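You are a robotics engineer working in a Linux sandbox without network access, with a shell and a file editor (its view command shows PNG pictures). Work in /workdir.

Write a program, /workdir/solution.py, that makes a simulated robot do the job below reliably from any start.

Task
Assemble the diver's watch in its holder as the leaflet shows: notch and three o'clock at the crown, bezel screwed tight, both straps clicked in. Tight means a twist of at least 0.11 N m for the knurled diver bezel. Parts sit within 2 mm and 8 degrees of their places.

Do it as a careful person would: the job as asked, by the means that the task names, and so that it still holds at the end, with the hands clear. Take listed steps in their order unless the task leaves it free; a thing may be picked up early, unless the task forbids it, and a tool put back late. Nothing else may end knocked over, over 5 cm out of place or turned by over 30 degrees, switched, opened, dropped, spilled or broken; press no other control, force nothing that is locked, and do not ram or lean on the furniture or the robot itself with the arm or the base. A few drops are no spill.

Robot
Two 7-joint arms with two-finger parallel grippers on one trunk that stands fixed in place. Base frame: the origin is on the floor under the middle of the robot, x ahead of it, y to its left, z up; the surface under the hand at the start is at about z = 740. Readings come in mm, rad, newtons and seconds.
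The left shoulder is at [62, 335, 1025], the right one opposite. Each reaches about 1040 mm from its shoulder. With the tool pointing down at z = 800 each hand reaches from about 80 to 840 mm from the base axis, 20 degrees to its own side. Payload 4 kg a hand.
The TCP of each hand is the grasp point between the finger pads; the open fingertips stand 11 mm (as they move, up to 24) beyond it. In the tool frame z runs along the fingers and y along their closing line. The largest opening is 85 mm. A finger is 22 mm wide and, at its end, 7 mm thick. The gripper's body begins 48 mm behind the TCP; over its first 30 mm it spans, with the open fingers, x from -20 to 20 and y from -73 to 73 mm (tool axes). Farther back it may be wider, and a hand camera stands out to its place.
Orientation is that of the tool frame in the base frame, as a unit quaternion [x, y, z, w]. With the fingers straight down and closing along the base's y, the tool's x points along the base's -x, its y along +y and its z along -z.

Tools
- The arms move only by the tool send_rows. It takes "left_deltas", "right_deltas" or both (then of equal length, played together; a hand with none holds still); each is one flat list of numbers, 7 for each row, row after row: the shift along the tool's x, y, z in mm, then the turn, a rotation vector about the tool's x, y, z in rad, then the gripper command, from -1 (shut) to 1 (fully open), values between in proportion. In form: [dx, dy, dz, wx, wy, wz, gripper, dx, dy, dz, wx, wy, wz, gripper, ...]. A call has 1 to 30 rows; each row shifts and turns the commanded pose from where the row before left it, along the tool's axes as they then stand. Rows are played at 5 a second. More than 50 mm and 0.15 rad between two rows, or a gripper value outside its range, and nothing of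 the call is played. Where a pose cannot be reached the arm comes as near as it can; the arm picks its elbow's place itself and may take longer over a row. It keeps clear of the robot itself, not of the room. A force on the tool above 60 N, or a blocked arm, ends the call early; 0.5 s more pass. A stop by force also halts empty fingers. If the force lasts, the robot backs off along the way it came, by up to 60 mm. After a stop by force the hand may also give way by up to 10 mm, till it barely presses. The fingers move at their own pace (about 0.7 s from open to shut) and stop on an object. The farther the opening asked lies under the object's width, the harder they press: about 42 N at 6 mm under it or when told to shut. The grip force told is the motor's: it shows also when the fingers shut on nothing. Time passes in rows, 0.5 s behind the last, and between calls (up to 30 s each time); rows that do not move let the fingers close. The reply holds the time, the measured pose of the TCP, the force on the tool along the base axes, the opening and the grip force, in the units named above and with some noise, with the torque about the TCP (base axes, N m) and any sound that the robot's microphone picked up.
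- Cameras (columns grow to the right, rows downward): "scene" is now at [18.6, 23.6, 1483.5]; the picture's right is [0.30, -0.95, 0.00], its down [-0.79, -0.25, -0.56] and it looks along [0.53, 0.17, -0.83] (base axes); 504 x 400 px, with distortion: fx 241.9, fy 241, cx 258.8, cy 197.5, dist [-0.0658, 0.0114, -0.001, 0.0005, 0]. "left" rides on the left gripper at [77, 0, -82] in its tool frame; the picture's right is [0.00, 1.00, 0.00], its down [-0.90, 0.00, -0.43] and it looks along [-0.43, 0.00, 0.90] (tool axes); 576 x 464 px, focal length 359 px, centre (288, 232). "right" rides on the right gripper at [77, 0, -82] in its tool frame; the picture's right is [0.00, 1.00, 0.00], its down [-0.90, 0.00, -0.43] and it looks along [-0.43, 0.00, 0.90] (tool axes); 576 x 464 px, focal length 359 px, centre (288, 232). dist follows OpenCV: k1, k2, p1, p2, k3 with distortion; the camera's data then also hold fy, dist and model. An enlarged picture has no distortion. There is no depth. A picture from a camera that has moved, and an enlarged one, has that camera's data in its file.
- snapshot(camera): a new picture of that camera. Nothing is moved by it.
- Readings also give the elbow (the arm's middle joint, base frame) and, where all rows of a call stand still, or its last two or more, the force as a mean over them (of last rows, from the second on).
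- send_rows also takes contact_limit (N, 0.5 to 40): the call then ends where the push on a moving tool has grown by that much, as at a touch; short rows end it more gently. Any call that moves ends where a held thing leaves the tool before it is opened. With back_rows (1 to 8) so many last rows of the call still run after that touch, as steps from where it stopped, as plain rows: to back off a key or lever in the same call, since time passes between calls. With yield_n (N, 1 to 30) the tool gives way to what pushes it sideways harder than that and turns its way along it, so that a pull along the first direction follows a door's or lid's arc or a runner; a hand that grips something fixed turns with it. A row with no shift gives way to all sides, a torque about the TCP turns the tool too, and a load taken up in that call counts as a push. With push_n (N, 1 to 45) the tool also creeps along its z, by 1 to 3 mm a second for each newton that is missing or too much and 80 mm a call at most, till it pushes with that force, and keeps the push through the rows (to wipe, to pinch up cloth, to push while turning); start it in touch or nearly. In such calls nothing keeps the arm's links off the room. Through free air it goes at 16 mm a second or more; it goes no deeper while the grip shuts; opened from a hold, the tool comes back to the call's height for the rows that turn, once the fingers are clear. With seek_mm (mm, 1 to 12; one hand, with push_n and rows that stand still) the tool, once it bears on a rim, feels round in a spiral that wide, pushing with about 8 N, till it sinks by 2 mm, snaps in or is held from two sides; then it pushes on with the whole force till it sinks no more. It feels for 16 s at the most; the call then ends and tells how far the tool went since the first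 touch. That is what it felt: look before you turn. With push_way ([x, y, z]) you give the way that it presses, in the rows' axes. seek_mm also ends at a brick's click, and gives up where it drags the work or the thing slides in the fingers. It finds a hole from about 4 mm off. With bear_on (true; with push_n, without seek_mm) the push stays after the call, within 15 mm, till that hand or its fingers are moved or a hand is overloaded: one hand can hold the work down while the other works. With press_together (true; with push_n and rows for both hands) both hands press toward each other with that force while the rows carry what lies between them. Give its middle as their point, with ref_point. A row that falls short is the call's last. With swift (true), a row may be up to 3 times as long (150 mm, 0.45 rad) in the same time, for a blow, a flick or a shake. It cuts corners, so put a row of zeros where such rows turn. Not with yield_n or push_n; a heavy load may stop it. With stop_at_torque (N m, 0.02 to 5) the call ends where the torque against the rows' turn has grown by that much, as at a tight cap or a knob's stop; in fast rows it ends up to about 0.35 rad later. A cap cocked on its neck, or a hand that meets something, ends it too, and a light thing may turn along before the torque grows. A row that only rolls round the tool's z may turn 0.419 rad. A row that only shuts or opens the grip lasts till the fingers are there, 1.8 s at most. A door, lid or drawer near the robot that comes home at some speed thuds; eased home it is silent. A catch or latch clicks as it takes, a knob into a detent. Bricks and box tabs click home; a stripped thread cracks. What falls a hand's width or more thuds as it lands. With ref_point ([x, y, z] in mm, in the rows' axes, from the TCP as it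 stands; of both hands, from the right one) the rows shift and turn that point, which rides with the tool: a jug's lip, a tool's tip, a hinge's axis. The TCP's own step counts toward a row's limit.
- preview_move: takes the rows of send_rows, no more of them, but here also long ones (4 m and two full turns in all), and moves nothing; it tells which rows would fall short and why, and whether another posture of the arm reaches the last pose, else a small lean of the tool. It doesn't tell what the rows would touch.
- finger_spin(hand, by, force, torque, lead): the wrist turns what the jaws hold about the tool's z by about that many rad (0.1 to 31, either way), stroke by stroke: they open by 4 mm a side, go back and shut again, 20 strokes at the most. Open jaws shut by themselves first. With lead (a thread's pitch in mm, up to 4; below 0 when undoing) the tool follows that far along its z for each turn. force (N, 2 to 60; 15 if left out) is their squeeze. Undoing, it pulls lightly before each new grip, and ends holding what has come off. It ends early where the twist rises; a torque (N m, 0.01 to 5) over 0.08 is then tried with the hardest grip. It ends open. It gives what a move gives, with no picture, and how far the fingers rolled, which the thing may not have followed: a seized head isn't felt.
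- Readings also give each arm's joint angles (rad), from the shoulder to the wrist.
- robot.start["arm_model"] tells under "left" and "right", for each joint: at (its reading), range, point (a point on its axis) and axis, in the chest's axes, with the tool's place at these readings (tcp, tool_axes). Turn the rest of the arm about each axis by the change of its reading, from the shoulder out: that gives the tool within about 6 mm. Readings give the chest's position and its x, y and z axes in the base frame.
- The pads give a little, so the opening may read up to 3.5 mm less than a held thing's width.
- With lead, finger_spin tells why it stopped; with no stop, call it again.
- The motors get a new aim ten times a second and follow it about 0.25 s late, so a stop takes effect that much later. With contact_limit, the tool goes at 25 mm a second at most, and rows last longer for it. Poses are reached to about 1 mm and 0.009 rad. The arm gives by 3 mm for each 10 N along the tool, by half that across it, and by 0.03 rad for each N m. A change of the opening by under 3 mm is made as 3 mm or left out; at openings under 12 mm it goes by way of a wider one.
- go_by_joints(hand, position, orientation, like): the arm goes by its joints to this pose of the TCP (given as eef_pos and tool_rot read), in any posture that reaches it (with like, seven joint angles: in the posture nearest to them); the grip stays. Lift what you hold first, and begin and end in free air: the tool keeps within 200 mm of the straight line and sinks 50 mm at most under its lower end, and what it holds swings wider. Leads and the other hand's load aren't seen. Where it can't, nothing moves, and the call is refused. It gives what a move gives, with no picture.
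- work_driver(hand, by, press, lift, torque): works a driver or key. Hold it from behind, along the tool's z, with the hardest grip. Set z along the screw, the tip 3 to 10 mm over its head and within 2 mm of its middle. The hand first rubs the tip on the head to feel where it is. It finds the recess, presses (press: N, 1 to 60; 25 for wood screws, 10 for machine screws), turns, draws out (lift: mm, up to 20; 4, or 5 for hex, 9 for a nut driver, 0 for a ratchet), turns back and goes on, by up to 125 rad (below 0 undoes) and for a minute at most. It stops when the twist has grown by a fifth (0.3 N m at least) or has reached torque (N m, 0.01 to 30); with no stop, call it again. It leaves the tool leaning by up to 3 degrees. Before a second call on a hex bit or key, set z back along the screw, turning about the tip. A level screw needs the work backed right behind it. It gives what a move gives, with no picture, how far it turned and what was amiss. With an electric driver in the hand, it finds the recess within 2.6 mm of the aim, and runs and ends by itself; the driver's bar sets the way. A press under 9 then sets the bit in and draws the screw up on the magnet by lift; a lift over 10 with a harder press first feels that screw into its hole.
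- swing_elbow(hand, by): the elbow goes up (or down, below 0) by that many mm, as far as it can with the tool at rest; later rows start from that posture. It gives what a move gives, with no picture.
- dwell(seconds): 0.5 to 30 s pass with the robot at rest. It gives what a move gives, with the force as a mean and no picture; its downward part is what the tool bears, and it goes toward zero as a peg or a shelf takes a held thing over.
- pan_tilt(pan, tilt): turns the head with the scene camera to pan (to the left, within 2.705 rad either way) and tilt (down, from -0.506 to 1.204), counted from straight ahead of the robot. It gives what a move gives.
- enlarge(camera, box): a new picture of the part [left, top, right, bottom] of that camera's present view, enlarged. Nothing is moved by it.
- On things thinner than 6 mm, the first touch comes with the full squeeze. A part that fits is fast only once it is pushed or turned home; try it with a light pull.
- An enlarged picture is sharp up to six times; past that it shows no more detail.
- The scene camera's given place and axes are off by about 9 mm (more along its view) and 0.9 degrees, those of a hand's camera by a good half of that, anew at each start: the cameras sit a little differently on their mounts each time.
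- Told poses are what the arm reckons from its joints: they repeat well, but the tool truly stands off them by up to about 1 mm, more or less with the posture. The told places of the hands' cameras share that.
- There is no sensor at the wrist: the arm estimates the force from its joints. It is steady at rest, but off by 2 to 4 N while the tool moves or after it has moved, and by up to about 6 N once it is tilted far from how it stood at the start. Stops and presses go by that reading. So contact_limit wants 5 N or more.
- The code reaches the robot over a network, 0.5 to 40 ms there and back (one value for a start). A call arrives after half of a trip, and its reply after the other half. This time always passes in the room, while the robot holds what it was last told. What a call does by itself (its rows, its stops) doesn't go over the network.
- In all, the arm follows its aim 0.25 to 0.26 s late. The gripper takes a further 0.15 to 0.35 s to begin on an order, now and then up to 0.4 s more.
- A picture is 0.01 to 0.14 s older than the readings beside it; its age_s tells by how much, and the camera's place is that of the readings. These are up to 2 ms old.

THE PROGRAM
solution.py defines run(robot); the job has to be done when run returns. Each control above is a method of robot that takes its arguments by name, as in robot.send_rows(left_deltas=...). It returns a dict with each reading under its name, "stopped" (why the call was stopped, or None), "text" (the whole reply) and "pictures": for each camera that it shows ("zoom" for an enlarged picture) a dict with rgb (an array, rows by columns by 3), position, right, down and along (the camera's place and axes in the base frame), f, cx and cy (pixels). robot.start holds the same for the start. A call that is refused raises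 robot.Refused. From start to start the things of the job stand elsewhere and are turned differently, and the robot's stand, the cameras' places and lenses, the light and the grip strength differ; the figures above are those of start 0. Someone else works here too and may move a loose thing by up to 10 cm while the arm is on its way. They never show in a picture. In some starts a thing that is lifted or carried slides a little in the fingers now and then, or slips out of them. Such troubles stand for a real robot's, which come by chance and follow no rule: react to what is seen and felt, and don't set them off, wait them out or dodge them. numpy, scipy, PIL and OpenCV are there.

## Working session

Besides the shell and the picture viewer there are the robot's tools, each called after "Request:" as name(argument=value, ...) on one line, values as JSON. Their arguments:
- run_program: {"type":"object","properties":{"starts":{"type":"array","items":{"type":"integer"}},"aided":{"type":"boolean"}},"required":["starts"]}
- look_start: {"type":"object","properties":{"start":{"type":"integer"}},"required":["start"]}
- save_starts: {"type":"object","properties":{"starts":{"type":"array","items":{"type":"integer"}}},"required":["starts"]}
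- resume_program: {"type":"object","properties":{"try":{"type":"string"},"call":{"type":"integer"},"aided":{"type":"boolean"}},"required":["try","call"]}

Start 0 reads:
time_s: 0.0
left_eef_pos: [556.8, 389.4, 1003.7]
left_tool_rot: [0.0, 1.0, 0.0, 0.0]
left_wrist_force: [0.0, 0.0, 0.0]
left_moment: [0.0, 0.0, 0.0]
left_width: 85.3
left_grip_force: 0.0
left_joint angles: [0.41, 0.602, 0.937, 1.374, -0.48, 1.401, -2.62]
left_elbow: [286.0, 240.9, 1369.1]
right_eef_pos: [535.0, -92.5, 1023.2]
right_tool_rot: [0.0, 1.0, 0.0, 0.001]
right_wrist_force: [0.0, 0.0, 0.0]
right_moment: [0.0, 0.0, 0.0]
right_width: 85.3
right_grip_force: 0.0
right_joint angles: [0.173, 0.613, -0.559, 1.166, 0.314, 1.442, 2.456]
right_elbow: [297.0, -295.1, 1371.0]
chest position: [0.0, -0.0, 1024.8]
chest axes: [[1.0, 0.0, 0.0], [0.0, 1.0, 0.0], [0.0, 0.0, 1.0]]
head pan, tilt: [0.307, 0.977]
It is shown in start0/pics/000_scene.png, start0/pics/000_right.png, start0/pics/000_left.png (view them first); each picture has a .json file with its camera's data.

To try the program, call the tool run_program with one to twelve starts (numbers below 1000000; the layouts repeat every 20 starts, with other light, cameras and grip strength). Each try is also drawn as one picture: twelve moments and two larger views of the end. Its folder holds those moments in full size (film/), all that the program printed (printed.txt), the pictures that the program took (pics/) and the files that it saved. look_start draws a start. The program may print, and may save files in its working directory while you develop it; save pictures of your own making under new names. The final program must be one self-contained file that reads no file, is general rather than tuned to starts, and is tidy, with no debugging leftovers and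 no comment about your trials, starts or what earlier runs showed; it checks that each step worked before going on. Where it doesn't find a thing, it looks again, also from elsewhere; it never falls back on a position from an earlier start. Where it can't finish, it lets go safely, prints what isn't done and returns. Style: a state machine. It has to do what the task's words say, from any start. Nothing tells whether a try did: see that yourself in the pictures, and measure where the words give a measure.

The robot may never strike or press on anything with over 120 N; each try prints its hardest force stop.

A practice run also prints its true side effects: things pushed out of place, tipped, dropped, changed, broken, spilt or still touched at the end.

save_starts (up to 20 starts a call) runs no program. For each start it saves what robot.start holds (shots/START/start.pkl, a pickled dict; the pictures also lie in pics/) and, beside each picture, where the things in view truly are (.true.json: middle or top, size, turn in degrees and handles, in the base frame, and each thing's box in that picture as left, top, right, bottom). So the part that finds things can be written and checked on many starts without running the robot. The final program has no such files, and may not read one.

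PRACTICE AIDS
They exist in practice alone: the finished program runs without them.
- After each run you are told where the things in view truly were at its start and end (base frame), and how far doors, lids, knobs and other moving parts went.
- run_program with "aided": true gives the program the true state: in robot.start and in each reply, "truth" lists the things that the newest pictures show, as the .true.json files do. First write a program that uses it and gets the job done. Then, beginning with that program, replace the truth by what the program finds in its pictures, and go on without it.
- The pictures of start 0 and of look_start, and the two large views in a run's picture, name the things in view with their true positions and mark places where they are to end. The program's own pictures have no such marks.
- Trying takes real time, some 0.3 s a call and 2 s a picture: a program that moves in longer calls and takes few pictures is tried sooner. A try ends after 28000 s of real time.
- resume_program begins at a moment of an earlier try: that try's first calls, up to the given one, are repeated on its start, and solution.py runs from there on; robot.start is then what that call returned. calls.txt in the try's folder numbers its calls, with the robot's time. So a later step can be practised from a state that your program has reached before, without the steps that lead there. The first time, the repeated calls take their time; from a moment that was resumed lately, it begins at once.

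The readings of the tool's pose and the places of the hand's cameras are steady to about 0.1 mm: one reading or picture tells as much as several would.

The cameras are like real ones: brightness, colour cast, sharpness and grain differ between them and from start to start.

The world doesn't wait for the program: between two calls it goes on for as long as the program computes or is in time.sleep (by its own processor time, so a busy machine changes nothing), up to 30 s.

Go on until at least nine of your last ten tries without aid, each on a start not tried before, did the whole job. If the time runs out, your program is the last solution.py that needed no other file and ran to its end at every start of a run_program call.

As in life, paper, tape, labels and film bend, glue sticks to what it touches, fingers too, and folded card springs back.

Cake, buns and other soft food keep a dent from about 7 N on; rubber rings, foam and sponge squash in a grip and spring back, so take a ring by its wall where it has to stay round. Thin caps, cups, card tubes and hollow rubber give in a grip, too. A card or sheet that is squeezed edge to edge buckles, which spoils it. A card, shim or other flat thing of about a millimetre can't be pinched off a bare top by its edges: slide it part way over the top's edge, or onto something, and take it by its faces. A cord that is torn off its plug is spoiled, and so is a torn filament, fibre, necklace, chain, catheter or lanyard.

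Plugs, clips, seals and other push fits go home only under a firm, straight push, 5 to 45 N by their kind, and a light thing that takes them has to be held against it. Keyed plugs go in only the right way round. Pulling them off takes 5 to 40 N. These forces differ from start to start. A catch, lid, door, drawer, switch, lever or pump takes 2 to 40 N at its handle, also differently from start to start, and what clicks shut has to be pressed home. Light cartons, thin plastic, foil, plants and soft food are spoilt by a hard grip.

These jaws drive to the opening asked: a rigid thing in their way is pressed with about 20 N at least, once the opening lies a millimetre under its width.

```bash
cd /workdir && ls -laR . | head -50 && cat start0/pics/*.json; nproc; free -g; python3 -V; pip list 2>/dev/null
```

```text
.:
total 16
drwxr-xr-x  4 agent agent 4096 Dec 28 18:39 .
drwxr-xr-x 22 root  root  4096 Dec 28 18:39 ..
drwxr-xr-x  2 agent agent 4096 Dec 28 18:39 pics
drwxr-xr-x  3 agent agent 4096 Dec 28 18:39 start0

./pics:
total 8
drwxr-xr-x 2 agent agent 4096 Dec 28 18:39 .
drwxr-xr-x 4 agent agent 4096 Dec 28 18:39 ..

./start0:
total 12
drwxr-xr-x 3 agent agent 4096 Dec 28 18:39 .
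drwxr-xr-x 4 agent agent 4096 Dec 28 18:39 ..
drwxr-xr-x 2 agent agent 4096 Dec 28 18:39 pics

./start0/pics:
total 1132
drwxr-xr-x 2 agent agent   4096 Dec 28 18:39 .
drwxr-xr-x 3 agent agent   4096 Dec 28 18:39 ..
-rw-r--r-- 1 agent agent    192 Jan  1  1970 000_left.json
-rw-r--r-- 1 agent agent 397468 Jan  1  1970 000_left.png
-rw-r--r-- 1 agent agent    195 Jan  1  1970 000_right.json
-rw-r--r-- 1 agent agent 447900 Jan  1  1970 000_right.png
-rw-r--r-- 1 agent agent    272 Jan  1  1970 000_scene.json
-rw-r--r-- 1 agent agent 284983 Jan  1  1970 000_scene.png
{"position": [481.3, 389.7, 1085.1], "right": [0.0008, 1.0, 0.001], "down": [0.9023, -0.0012, 0.4309], "along": [0.4309, 0.0006, -0.9024], "f": 358.8, "cx": 288.0, "cy": 232.0, "age_s": 0.132}{"position": [456.9, -92.8, 1104.5], "right": [0.0005, 1.0, -0.0002], "down": [0.9016, -0.0004, 0.4325], "along": [0.4325, -0.0003, -0.9016], "f": 358.8, "cx": 288.0, "cy": 232.0, "age_s": 0.139}{"position": [18.6, 23.6, 1483.5], "right": [0.3016, -0.9534, 0.0], "down": [-0.7907, -0.2501, -0.5588], "along": [0.5328, 0.1685, -0.8293], "f": 241.9, "cx": 258.8, "cy": 197.5, "fy": 241.0, "dist": [-0.0658, 0.0114, -0.001, 0.0005, 0], "model": "radial", "age_s": 0.138}2
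               total        used        free      shared  buff/cache   available
Mem:               3           0           3           0           0           3
Swap:              0           0           0
Python 3.13.15
```

View /workdir/start0/pics/000_scene.png

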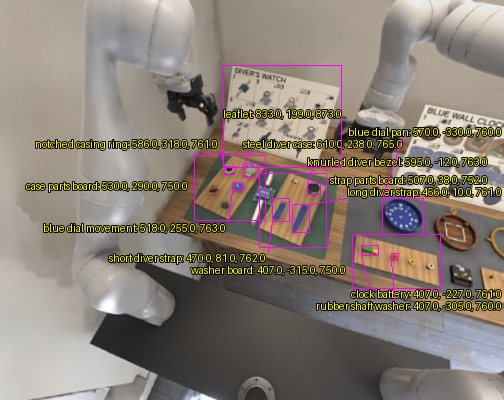

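View /workdir/start0/pics/000_right.png

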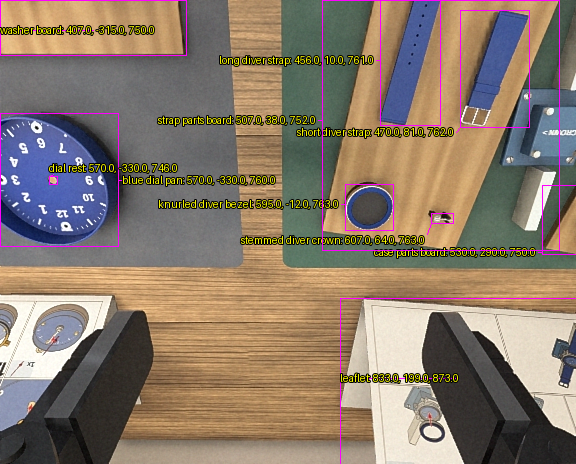

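View /workdir/start0/pics/000_left.png

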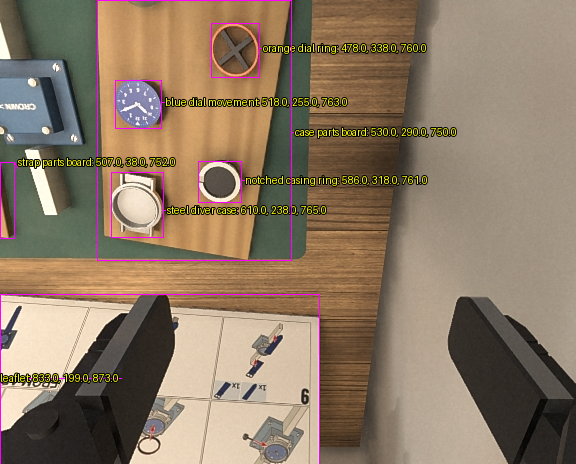

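Request:
save_starts(starts=[0,1,2,3,4,5,6,7,8,9,10,11,12,13,14,15,16,17,18,19])

```text
shots/0: start.pkl, pics/000_scene.true.json, pics/000_right.true.json, pics/000_left.true.json
shots/1: start.pkl, pics/000_scene.true.json, pics/000_right.true.json, pics/000_left.true.json
shots/2: start.pkl, pics/000_scene.true.json, pics/000_right.true.json, pics/000_left.true.json
shots/3: start.pkl, pics/000_scene.true.json, pics/000_right.true.json, pics/000_left.true.json
shots/4: start.pkl, pics/000_scene.true.json, pics/000_right.true.json, pics/000_left.true.json
shots/5: start.pkl, pics/000_scene.true.json, pics/000_right.true.json, pics/000_left.true.json
shots/6: start.pkl, pics/000_scene.true.json, pics/000_right.true.json, pics/000_left.true.json
shots/7: start.pkl, pics/000_scene.true.json, pics/000_right.true.json, pics/000_left.true.json
shots/8: start.pkl, pics/000_scene.true.json, pics/000_right.true.json, pics/000_left.true.json
shots/9: start.pkl, pics/000_scene.true.json, pics/000_right.true.json, pics/000_left.true.json
shots/10: start.pkl, pics/000_scene.true.json, pics/000_right.true.json, pics/000_left.true.json
shots/11: start.pkl, pics/000_scene.true.json, pics/000_right.true.json, pics/000_left.true.json
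shots/12: start.pkl, pics/000_scene.true.json, pics/000_right.true.json, pics/000_left.true.json
shots/13: start.pkl, pics/000_scene.true.json, pics/000_right.true.json, pics/000_left.true.json
shots/14: start.pkl, pics/000_scene.true.json, pics/000_right.true.json, pics/000_left.true.json
shots/15: start.pkl, pics/000_scene.true.json, pics/000_right.true.json, pics/000_left.true.json
shots/16: start.pkl, pics/000_scene.true.json, pics/000_right.true.json, pics/000_left.true.json
shots/17: start.pkl, pics/000_scene.true.json, pics/000_right.true.json, pics/000_left.true.json
shots/18: start.pkl, pics/000_scene.true.json, pics/000_right.true.json, pics/000_left.true.json
shots/19: start.pkl, pics/000_scene.true.json, pics/000_right.true.json, pics/000_left.true.json
```

Request:
look_start(start=1)

```text
time_s: 0.0
left_eef_pos: [469.4, 415.9, 1022.5]
left_tool_rot: [-0.001, 1.0, -0.001, 0.001]
left_wrist_force: [0.0, 0.0, 0.0]
left_moment: [0.0, 0.0, 0.0]
left_width: 85.2
left_grip_force: 0.0
left_joint angles: [0.236, 0.309, 0.602, 1.613, -0.183, 1.274, -2.744]
left_elbow: [188.9, 305.9, 1424.9]
right_eef_pos: [477.2, -557.4, 1007.7]
right_tool_rot: [-0.002, 1.0, -0.001, 0.0]
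right_wrist_force: [0.0, 0.0, 0.0]
right_moment: [0.0, 0.0, 0.0]
right_width: 85.2
right_grip_force: 0.2
right_joint angles: [-0.211, 0.442, 0.447, 1.45, -0.192, 1.293, -2.466]
right_elbow: [236.9, -374.2, 1403.9]
chest position: [-0.2, -0.0, 1024.8]
chest axes: [[1.0, 0.0004, 0.0], [-0.0004, 1.0, 0.0], [0.0, 0.0, 1.0]]
head pan, tilt: [0.106, 0.897]
pictures: runs/002_start1/pics/000_scene.png, runs/002_start1/pics/000_right.png, runs/002_start1/pics/000_left.png
```

```bash
cd /workdir && ls -R shots/0 runs; cat shots/0/pics/*.true.json; python3 -c "
import pickle
d=pickle.load(open('shots/0/start.pkl','rb'))
for k,v in d.items():
    if k=='pictures':
        for c,p in v.items(): print(c,{a:(b.shape if a=='rgb' else b) for a,b in p.items()})
    else: print(k,repr(v))
"; python3 -c "
import cv2,scipy,numpy,PIL;print(cv2.__version__,scipy.__version__,numpy.__version__,PIL.__version__)"
```

```text
runs:
002_start1

runs/002_start1:
pics

runs/002_start1/pics:
000_left.json
000_left.png
000_right.json
000_right.png
000_scene.json
000_scene.png

shots/0:
pics
start.pkl

shots/0/pics:
000_left.json
000_left.png
000_left.true.json
000_right.json
000_right.png
000_right.true.json
000_scene.json
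000_scene.png
000_scene.true.json
{"time_s": 0.0, "things": [{"name": "steel diver case", "centre": [610.0, 238.0, 765.0], "size": [47.0, 60.0, 12.0], "yaw": -101.0, "tilt": 0, "foot_top_z": [759.0, 770.0], "box": [111, 172, 163, 237]}, {"name": "notched casing ring", "centre": [586.0, 318.0, 761.0], "size": [38.0, 38.0, 5.0], "yaw": -101.0, "tilt": 0, "foot_top_z": [759.0, 764.0], "box": [198, 161, 241, 202]}, {"name": "blue dial movement", "centre": [518.0, 255.0, 763.0], "size": [38.0, 38.0, 7.0], "yaw": -101.0, "tilt": 0, "foot_top_z": [759.0, 766.0], "box": [115, 80, 161, 128]}, {"name": "stemmed diver crown", "centre": [607.0, 64.0, 763.0], "size": [22.0, 9.0, 9.0], "yaw": -99.0, "tilt": 0, "foot_top_z": [759.0, 767.0]}, {"name": "orange dial ring", "centre": [478.0, 338.0, 760.0], "size": [38.0, 38.0, 2.0], "yaw": -101.0, "tilt": 0, "foot_top_z": [759.0, 761.0], "box": [211, 23, 259, 77]}, {"name": "knurled diver bezel", "centre": [595.0, -12.0, 763.0], "size": [46.0, 46.0, 7.0], "yaw": -99.0, "tilt": 0, "foot_top_z": [759.0, 766.0]}, {"name": "short diver strap", "centre": [470.0, 81.0, 762.0], "size": [24.0, 89.0, 5.0], "yaw": -99.0, "tilt": 0, "foot_top_z": [759.0, 764.0]}, {"name": "long diver strap", "centre": [456.0, 10.0, 761.0], "size": [24.0, 114.0, 4.0], "yaw": -99.0, "tilt": 0, "foot_top_z": [759.0, 763.0]}, {"name": "case parts board", "centre": [530.0, 290.0, 750.0], "size": [150.0, 270.0, 21.0], "yaw": -101.0, "tilt": 0, "foot_top_z": [740.0, 761.0], "box": [97, 0, 291, 260]}, {"name": "strap parts board", "centre": [507.0, 38.0, 752.0], "size": [150.0, 270.0, 25.0], "yaw": -99.0, "tilt": 0, "foot_top_z": [740.0, 765.0], "box": [0, 162, 14, 238]}, {"name": "clock battery", "centre": [407.0, -227.0, 761.0], "size": [50.0, 14.0, 14.0], "yaw": -90.0, "tilt":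 0, "foot_top_z": [754.0, 768.0]}, {"name": "blue dial pan", "centre": [570.0, -330.0, 760.0], "size": [128.0, 128.0, 28.0], "yaw": -90.0, "tilt": 0, "foot_top_z": [746.0, 774.0]}, {"name": "rubber shaft washer", "centre": [407.0, -305.0, 760.0], "size": [21.0, 21.0, 2.0], "yaw": -90.0, "tilt": 0, "foot_top_z": [759.0, 761.0]}, {"name": "dial rest", "centre": [570.0, -330.0, 746.0], "size": [72.0, 72.0, 12.0], "yaw": -90.0, "tilt": 0, "foot_top_z": [740.0, 752.0]}, {"name": "leaflet", "centre": [833.0, 199.0, 873.0], "size": [420.0, 193.0, 265.0], "yaw": -95.0, "tilt": 0, "foot_top_z": [740.0, 1005.0], "box": [0, 294, 319, 464]}, {"name": "washer board", "centre": [407.0, -315.0, 750.0], "size": [260.0, 100.0, 21.0], "yaw": -90.0, "tilt": 0, "foot_top_z": [740.0, 761.0]}]}{"time_s": 0.0, "things": [{"name": "steel diver case", "centre": [610.0, 238.0, 765.0], "size": [47.0, 60.0, 12.0], "yaw": -101.0, "tilt": 0, "foot_top_z": [759.0, 770.0]}, {"name": "notched casing ring", "centre": [586.0, 318.0, 761.0], "size": [38.0, 38.0, 5.0], "yaw": -101.0, "tilt": 0, "foot_top_z": [759.0, 764.0]}, {"name": "blue dial movement", "centre": [518.0, 255.0, 763.0], "size": [38.0, 38.0, 7.0], "yaw": -101.0, "tilt": 0, "foot_top_z": [759.0, 766.0]}, {"name": "stemmed diver crown", "centre": [607.0, 64.0, 763.0], "size": [22.0, 9.0, 9.0], "yaw": -99.0, "tilt": 0, "foot_top_z": [759.0, 767.0], "box": [431, 213, 453, 223]}, {"name": "orange dial ring", "centre": [478.0, 338.0, 760.0], "size": [38.0, 38.0, 2.0], "yaw": -101.0, "tilt": 0, "foot_top_z": [759.0, 761.0]}, {"name": "knurled diver bezel", "centre": [595.0, -12.0, 763.0], "size": [46.0, 46.0, 7.0], "yaw": -99.0, "tilt": 0, "foot_top_z": [759.0, 766.0], "box": [345, 184, 393, 230]}, {"name": "short diver strap", "centre": [470.0, 81.0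, 762.0], "size": [24.0, 89.0, 5.0], "yaw": -99.0, "tilt": 0, "foot_top_z": [759.0, 764.0], "box": [460, 10, 529, 127]}, {"name": "long diver strap", "centre": [456.0, 10.0, 761.0], "size": [24.0, 114.0, 4.0], "yaw": -99.0, "tilt": 0, "foot_top_z": [759.0, 763.0], "box": [380, 0, 440, 125]}, {"name": "case parts board", "centre": [530.0, 290.0, 750.0], "size": [150.0, 270.0, 21.0], "yaw": -101.0, "tilt": 0, "foot_top_z": [740.0, 761.0], "box": [542, 185, 576, 254]}, {"name": "strap parts board", "centre": [507.0, 38.0, 752.0], "size": [150.0, 270.0, 25.0], "yaw": -99.0, "tilt": 0, "foot_top_z": [740.0, 765.0], "box": [322, 0, 559, 250]}, {"name": "clock battery", "centre": [407.0, -227.0, 761.0], "size": [50.0, 14.0, 14.0], "yaw": -90.0, "tilt": 0, "foot_top_z": [754.0, 768.0]}, {"name": "blue dial pan", "centre": [570.0, -330.0, 760.0], "size": [128.0, 128.0, 28.0], "yaw": -90.0, "tilt": 0, "foot_top_z": [746.0, 774.0], "box": [0, 113, 118, 246]}, {"name": "rubber shaft washer", "centre": [407.0, -305.0, 760.0], "size": [21.0, 21.0, 2.0], "yaw": -90.0, "tilt": 0, "foot_top_z": [759.0, 761.0]}, {"name": "dial rest", "centre": [570.0, -330.0, 746.0], "size": [72.0, 72.0, 12.0], "yaw": -90.0, "tilt": 0, "foot_top_z": [740.0, 752.0], "box": [49, 176, 57, 184]}, {"name": "leaflet", "centre": [833.0, 199.0, 873.0], "size": [420.0, 193.0, 265.0], "yaw": -95.0, "tilt": 0, "foot_top_z": [740.0, 1005.0], "box": [340, 298, 576, 464]}, {"name": "washer board", "centre": [407.0, -315.0, 750.0], "size": [260.0, 100.0, 21.0], "yaw": -90.0, "tilt": 0, "foot_top_z": [740.0, 761.0], "box": [0, 0, 186, 55]}]}{"time_s": 0.0, "things": [{"name": "steel diver case", "centre": [610.0, 238.0, 765.0], "size": [47.0, 60.0, 12.0], "yaw": -101.0, "tilt": 0, "foot_top_z": [759.0, 770.0], "box": [243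, 163, 258, 177]}, {"name": "notched casing ring", "centre": [586.0, 318.0, 761.0], "size": [38.0, 38.0, 5.0], "yaw": -101.0, "tilt": 0, "foot_top_z": [759.0, 764.0], "box": [224, 166, 234, 174]}, {"name": "blue dial movement", "centre": [518.0, 255.0, 763.0], "size": [38.0, 38.0, 7.0], "yaw": -101.0, "tilt": 0, "foot_top_z": [759.0, 766.0], "box": [232, 182, 243, 190]}, {"name": "stemmed diver crown", "centre": [607.0, 64.0, 763.0], "size": [22.0, 9.0, 9.0], "yaw": -99.0, "tilt": 0, "foot_top_z": [759.0, 767.0]}, {"name": "orange dial ring", "centre": [478.0, 338.0, 760.0], "size": [38.0, 38.0, 2.0], "yaw": -101.0, "tilt": 0, "foot_top_z": [759.0, 761.0]}, {"name": "knurled diver bezel", "centre": [595.0, -12.0, 763.0], "size": [46.0, 46.0, 7.0], "yaw": -99.0, "tilt": 0, "foot_top_z": [759.0, 766.0], "box": [307, 183, 320, 194]}, {"name": "short diver strap", "centre": [470.0, 81.0, 762.0], "size": [24.0, 89.0, 5.0], "yaw": -99.0, "tilt": 0, "foot_top_z": [759.0, 764.0], "box": [272, 198, 289, 221]}, {"name": "long diver strap", "centre": [456.0, 10.0, 761.0], "size": [24.0, 114.0, 4.0], "yaw": -99.0, "tilt": 0, "foot_top_z": [759.0, 763.0], "box": [292, 204, 309, 232]}, {"name": "case parts board", "centre": [530.0, 290.0, 750.0], "size": [150.0, 270.0, 21.0], "yaw": -101.0, "tilt": 0, "foot_top_z": [740.0, 761.0], "box": [194, 155, 265, 220]}, {"name": "strap parts board", "centre": [507.0, 38.0, 752.0], "size": [150.0, 270.0, 25.0], "yaw": -99.0, "tilt": 0, "foot_top_z": [740.0, 765.0], "box": [259, 173, 326, 247]}, {"name": "clock battery", "centre": [407.0, -227.0, 761.0], "size": [50.0, 14.0, 14.0], "yaw": -90.0, "tilt": 0, "foot_top_z": [754.0, 768.0], "box": [361, 245, 378, 255]}, {"name": "blue dial pan", "centre": [570.0, -330.0, 760.0], "size": [128.0, 128.0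, 28.0], "yaw": -90.0, "tilt": 0, "foot_top_z": [746.0, 774.0], "box": [382, 198, 423, 234]}, {"name": "rubber shaft washer", "centre": [407.0, -305.0, 760.0], "size": [21.0, 21.0, 2.0], "yaw": -90.0, "tilt": 0, "foot_top_z": [759.0, 761.0], "box": [391, 253, 398, 260]}, {"name": "dial rest", "centre": [570.0, -330.0, 746.0], "size": [72.0, 72.0, 12.0], "yaw": -90.0, "tilt": 0, "foot_top_z": [740.0, 752.0]}, {"name": "leaflet", "centre": [833.0, 199.0, 873.0], "size": [420.0, 193.0, 265.0], "yaw": -95.0, "tilt": 0, "foot_top_z": [740.0, 1005.0], "box": [223, 65, 341, 167]}, {"name": "washer board", "centre": [407.0, -315.0, 750.0], "size": [260.0, 100.0, 21.0], "yaw": -90.0, "tilt": 0, "foot_top_z": [740.0, 761.0], "box": [352, 234, 440, 288]}]}stopped None
text 'time_s: 0.0\nleft_eef_pos: [556.8, 389.4, 1003.7]\nleft_tool_rot: [0.0, 1.0, 0.0, 0.0]\nleft_wrist_force: [0.0, 0.0, 0.0]\nleft_moment: [0.0, 0.0, 0.0]\nleft_width: 85.3\nleft_grip_force: 0.0\nleft_joint angles: [0.41, 0.602, 0.937, 1.374, -0.48, 1.401, -2.62]\nleft_elbow: [286.0, 240.9, 1369.1]\nright_eef_pos: [535.0, -92.5, 1023.2]\nright_tool_rot: [0.0, 1.0, 0.0, 0.001]\nright_wrist_force: [0.0, 0.0, 0.0]\nright_moment: [0.0, 0.0, 0.0]\nright_width: 85.3\nright_grip_force: 0.0\nright_joint angles: [0.173, 0.613, -0.559, 1.166, 0.314, 1.442, 2.456]\nright_elbow: [297.0, -295.1, 1371.0]\nchest position: [0.0, -0.0, 1024.8]\nchest axes: [[1.0, 0.0, 0.0], [0.0, 1.0, 0.0], [0.0, 0.0, 1.0]]\nhead pan, tilt: [0.307, 0.977]'
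time_s 0.0
left_eef_pos [556.8, 389.4, 1003.7]
left_tool_rot [0.0, 1.0, 0.0, 0.0]
left_wrist_force [0.0, 0.0, 0.0]
left_moment [0.0, 0.0, 0.0]
left_width 85.3
left_grip_force 0.0
left_joint angles [0.41, 0.602, 0.937, 1.374, -0.48, 1.401, -2.62]
left_elbow [286.0, 240.9, 1369.1]
right_eef_pos [535.0, -92.5, 1023.2]
right_tool_rot [0.0, 1.0, 0.0, 0.001]
right_wrist_force [0.0, 0.0, 0.0]
right_moment [0.0, 0.0, 0.0]
right_width 85.3
right_grip_force 0.0
right_joint angles [0.173, 0.613, -0.559, 1.166, 0.314, 1.442, 2.456]
right_elbow [297.0, -295.1, 1371.0]
chest position [0.0, -0.0, 1024.8]
chest axes [[1.0, 0.0, 0.0], [0.0, 1.0, 0.0], [0.0, 0.0, 1.0]]
head pan, tilt [0.307, 0.977]
scene {'position': array([  18.6,   23.6, 1483.5]), 'right': array([ 0.3016, -0.9534,  0.    ]), 'down': array([-0.7907, -0.2501, -0.5588]), 'along': array([ 0.5328,  0.1685, -0.8293]), 'f': 241.9, 'cx': 258.8, 'cy': 197.5, 'fy': 241.0, 'dist': array([-0.0658,  0.0114, -0.001 ,  0.0005,  0.    ]), 'model': 'radial', 'age_s': 0.138, 'rgb': (400, 504, 3)}
right {'position': array([ 456.9,  -92.8, 1104.5]), 'right': array([ 5.e-04,  1.e+00, -2.e-04]), 'down': array([ 9.016e-01, -4.000e-04,  4.325e-01]), 'along': array([ 4.325e-01, -3.000e-04, -9.016e-01]), 'f': 358.8, 'cx': 288.0, 'cy': 232.0, 'age_s': 0.139, 'rgb': (464, 576, 3)}
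left {'position': array([ 481.3,  389.7, 1085.1]), 'right': array([8.e-04, 1.e+00, 1.e-03]), 'down': array([ 0.9023, -0.0012,  0.4309]), 'along': array([ 4.309e-01,  6.000e-04, -9.024e-01]), 'f': 358.8, 'cx': 288.0, 'cy': 232.0, 'age_s': 0.132, 'rgb': (464, 576, 3)}
arm_model {'left': {'at': [0.40963, 0.60179, 0.93707, 1.3741, -0.48084, 1.4022, -2.62044], 'range': [[-3.05433, 3.05433], [-2.19911, 2.19911], [-3.05433, 3.05433], [0.03491, 2.53073], [-3.05433, 3.05433], [-2.04204, 2.04204], [-3.05433, 3.05433]], 'point': [[60.0, 330.0, -128.4], [62.1, 334.9, 0.0], [173.9, 293.4, 173.4], [285.6, 240.8, 343.9], [466.2, 337.8, 306.1], [556.9, 389.6, 288.3], [557.0, 389.5, 120.9]], 'axis': [[0.0, 0.0, -1.0], [0.3982, 0.9173, 0.0], [0.5193, -0.2254, 0.8243], [-0.3735, 0.8077, 0.4562], [0.8554, 0.4902, -0.1676], [-0.4972, 0.8677, 0.0002], [0.0001, 0.0003, -1.0]], 'slides': [False, False, False, False, False, False, False], 'tcp': [557.0, 389.5, -21.2], 'tool_axes': [[-1.0, 0.0008, -0.0001], [0.0008, 1.0, 0.0003], [0.0001, 0.0003, -1.0]]}, 'right': {'at': [0.17314, 0.61331, -0.55781, 1.16658, 0.31398, 1.44182, 2.45498], 'range': [[-3.05433, 3.05433], [-2.19911, 2.19911], [-3.05433, 3.05433], [0.03491, 2.53073], [-3.05433, 3.05433], [-2.04204, 2.04204], [-3.05433, 3.05433]], 'point': [[60.0, -330.0, -128.4], [60.9, -335.3, 0.0], [181.3, -320.7, 172.0], [296.9, -295.0, 346.0], [453.3, -159.2, 321.4], [534.4, -92.5, 307.9], [534.7, -92.5, 140.5]], 'axis': [[0.0, 0.0, 1.0], [-0.1723, 0.985, 0.0], [-0.567, -0.0992, -0.8177], [-0.5725, 0.7612, 0.3046], [-0.7675, -0.6283, 0.1273], [-0.6336, 0.7737, -0.0018], [-0.0021, 0.0006, 1.0]], 'slides': [False, False, False, False, False, False, False], 'tcp': [535.0, -92.5, -1.6], 'tool_axes': [[-1.0, 0.0005, -0.0021], [0.0005, 1.0, -0.0006], [0.0021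, -0.0006, -1.0]]}}
4.12.0 1.16.1 2.3.5 12.3.0
```

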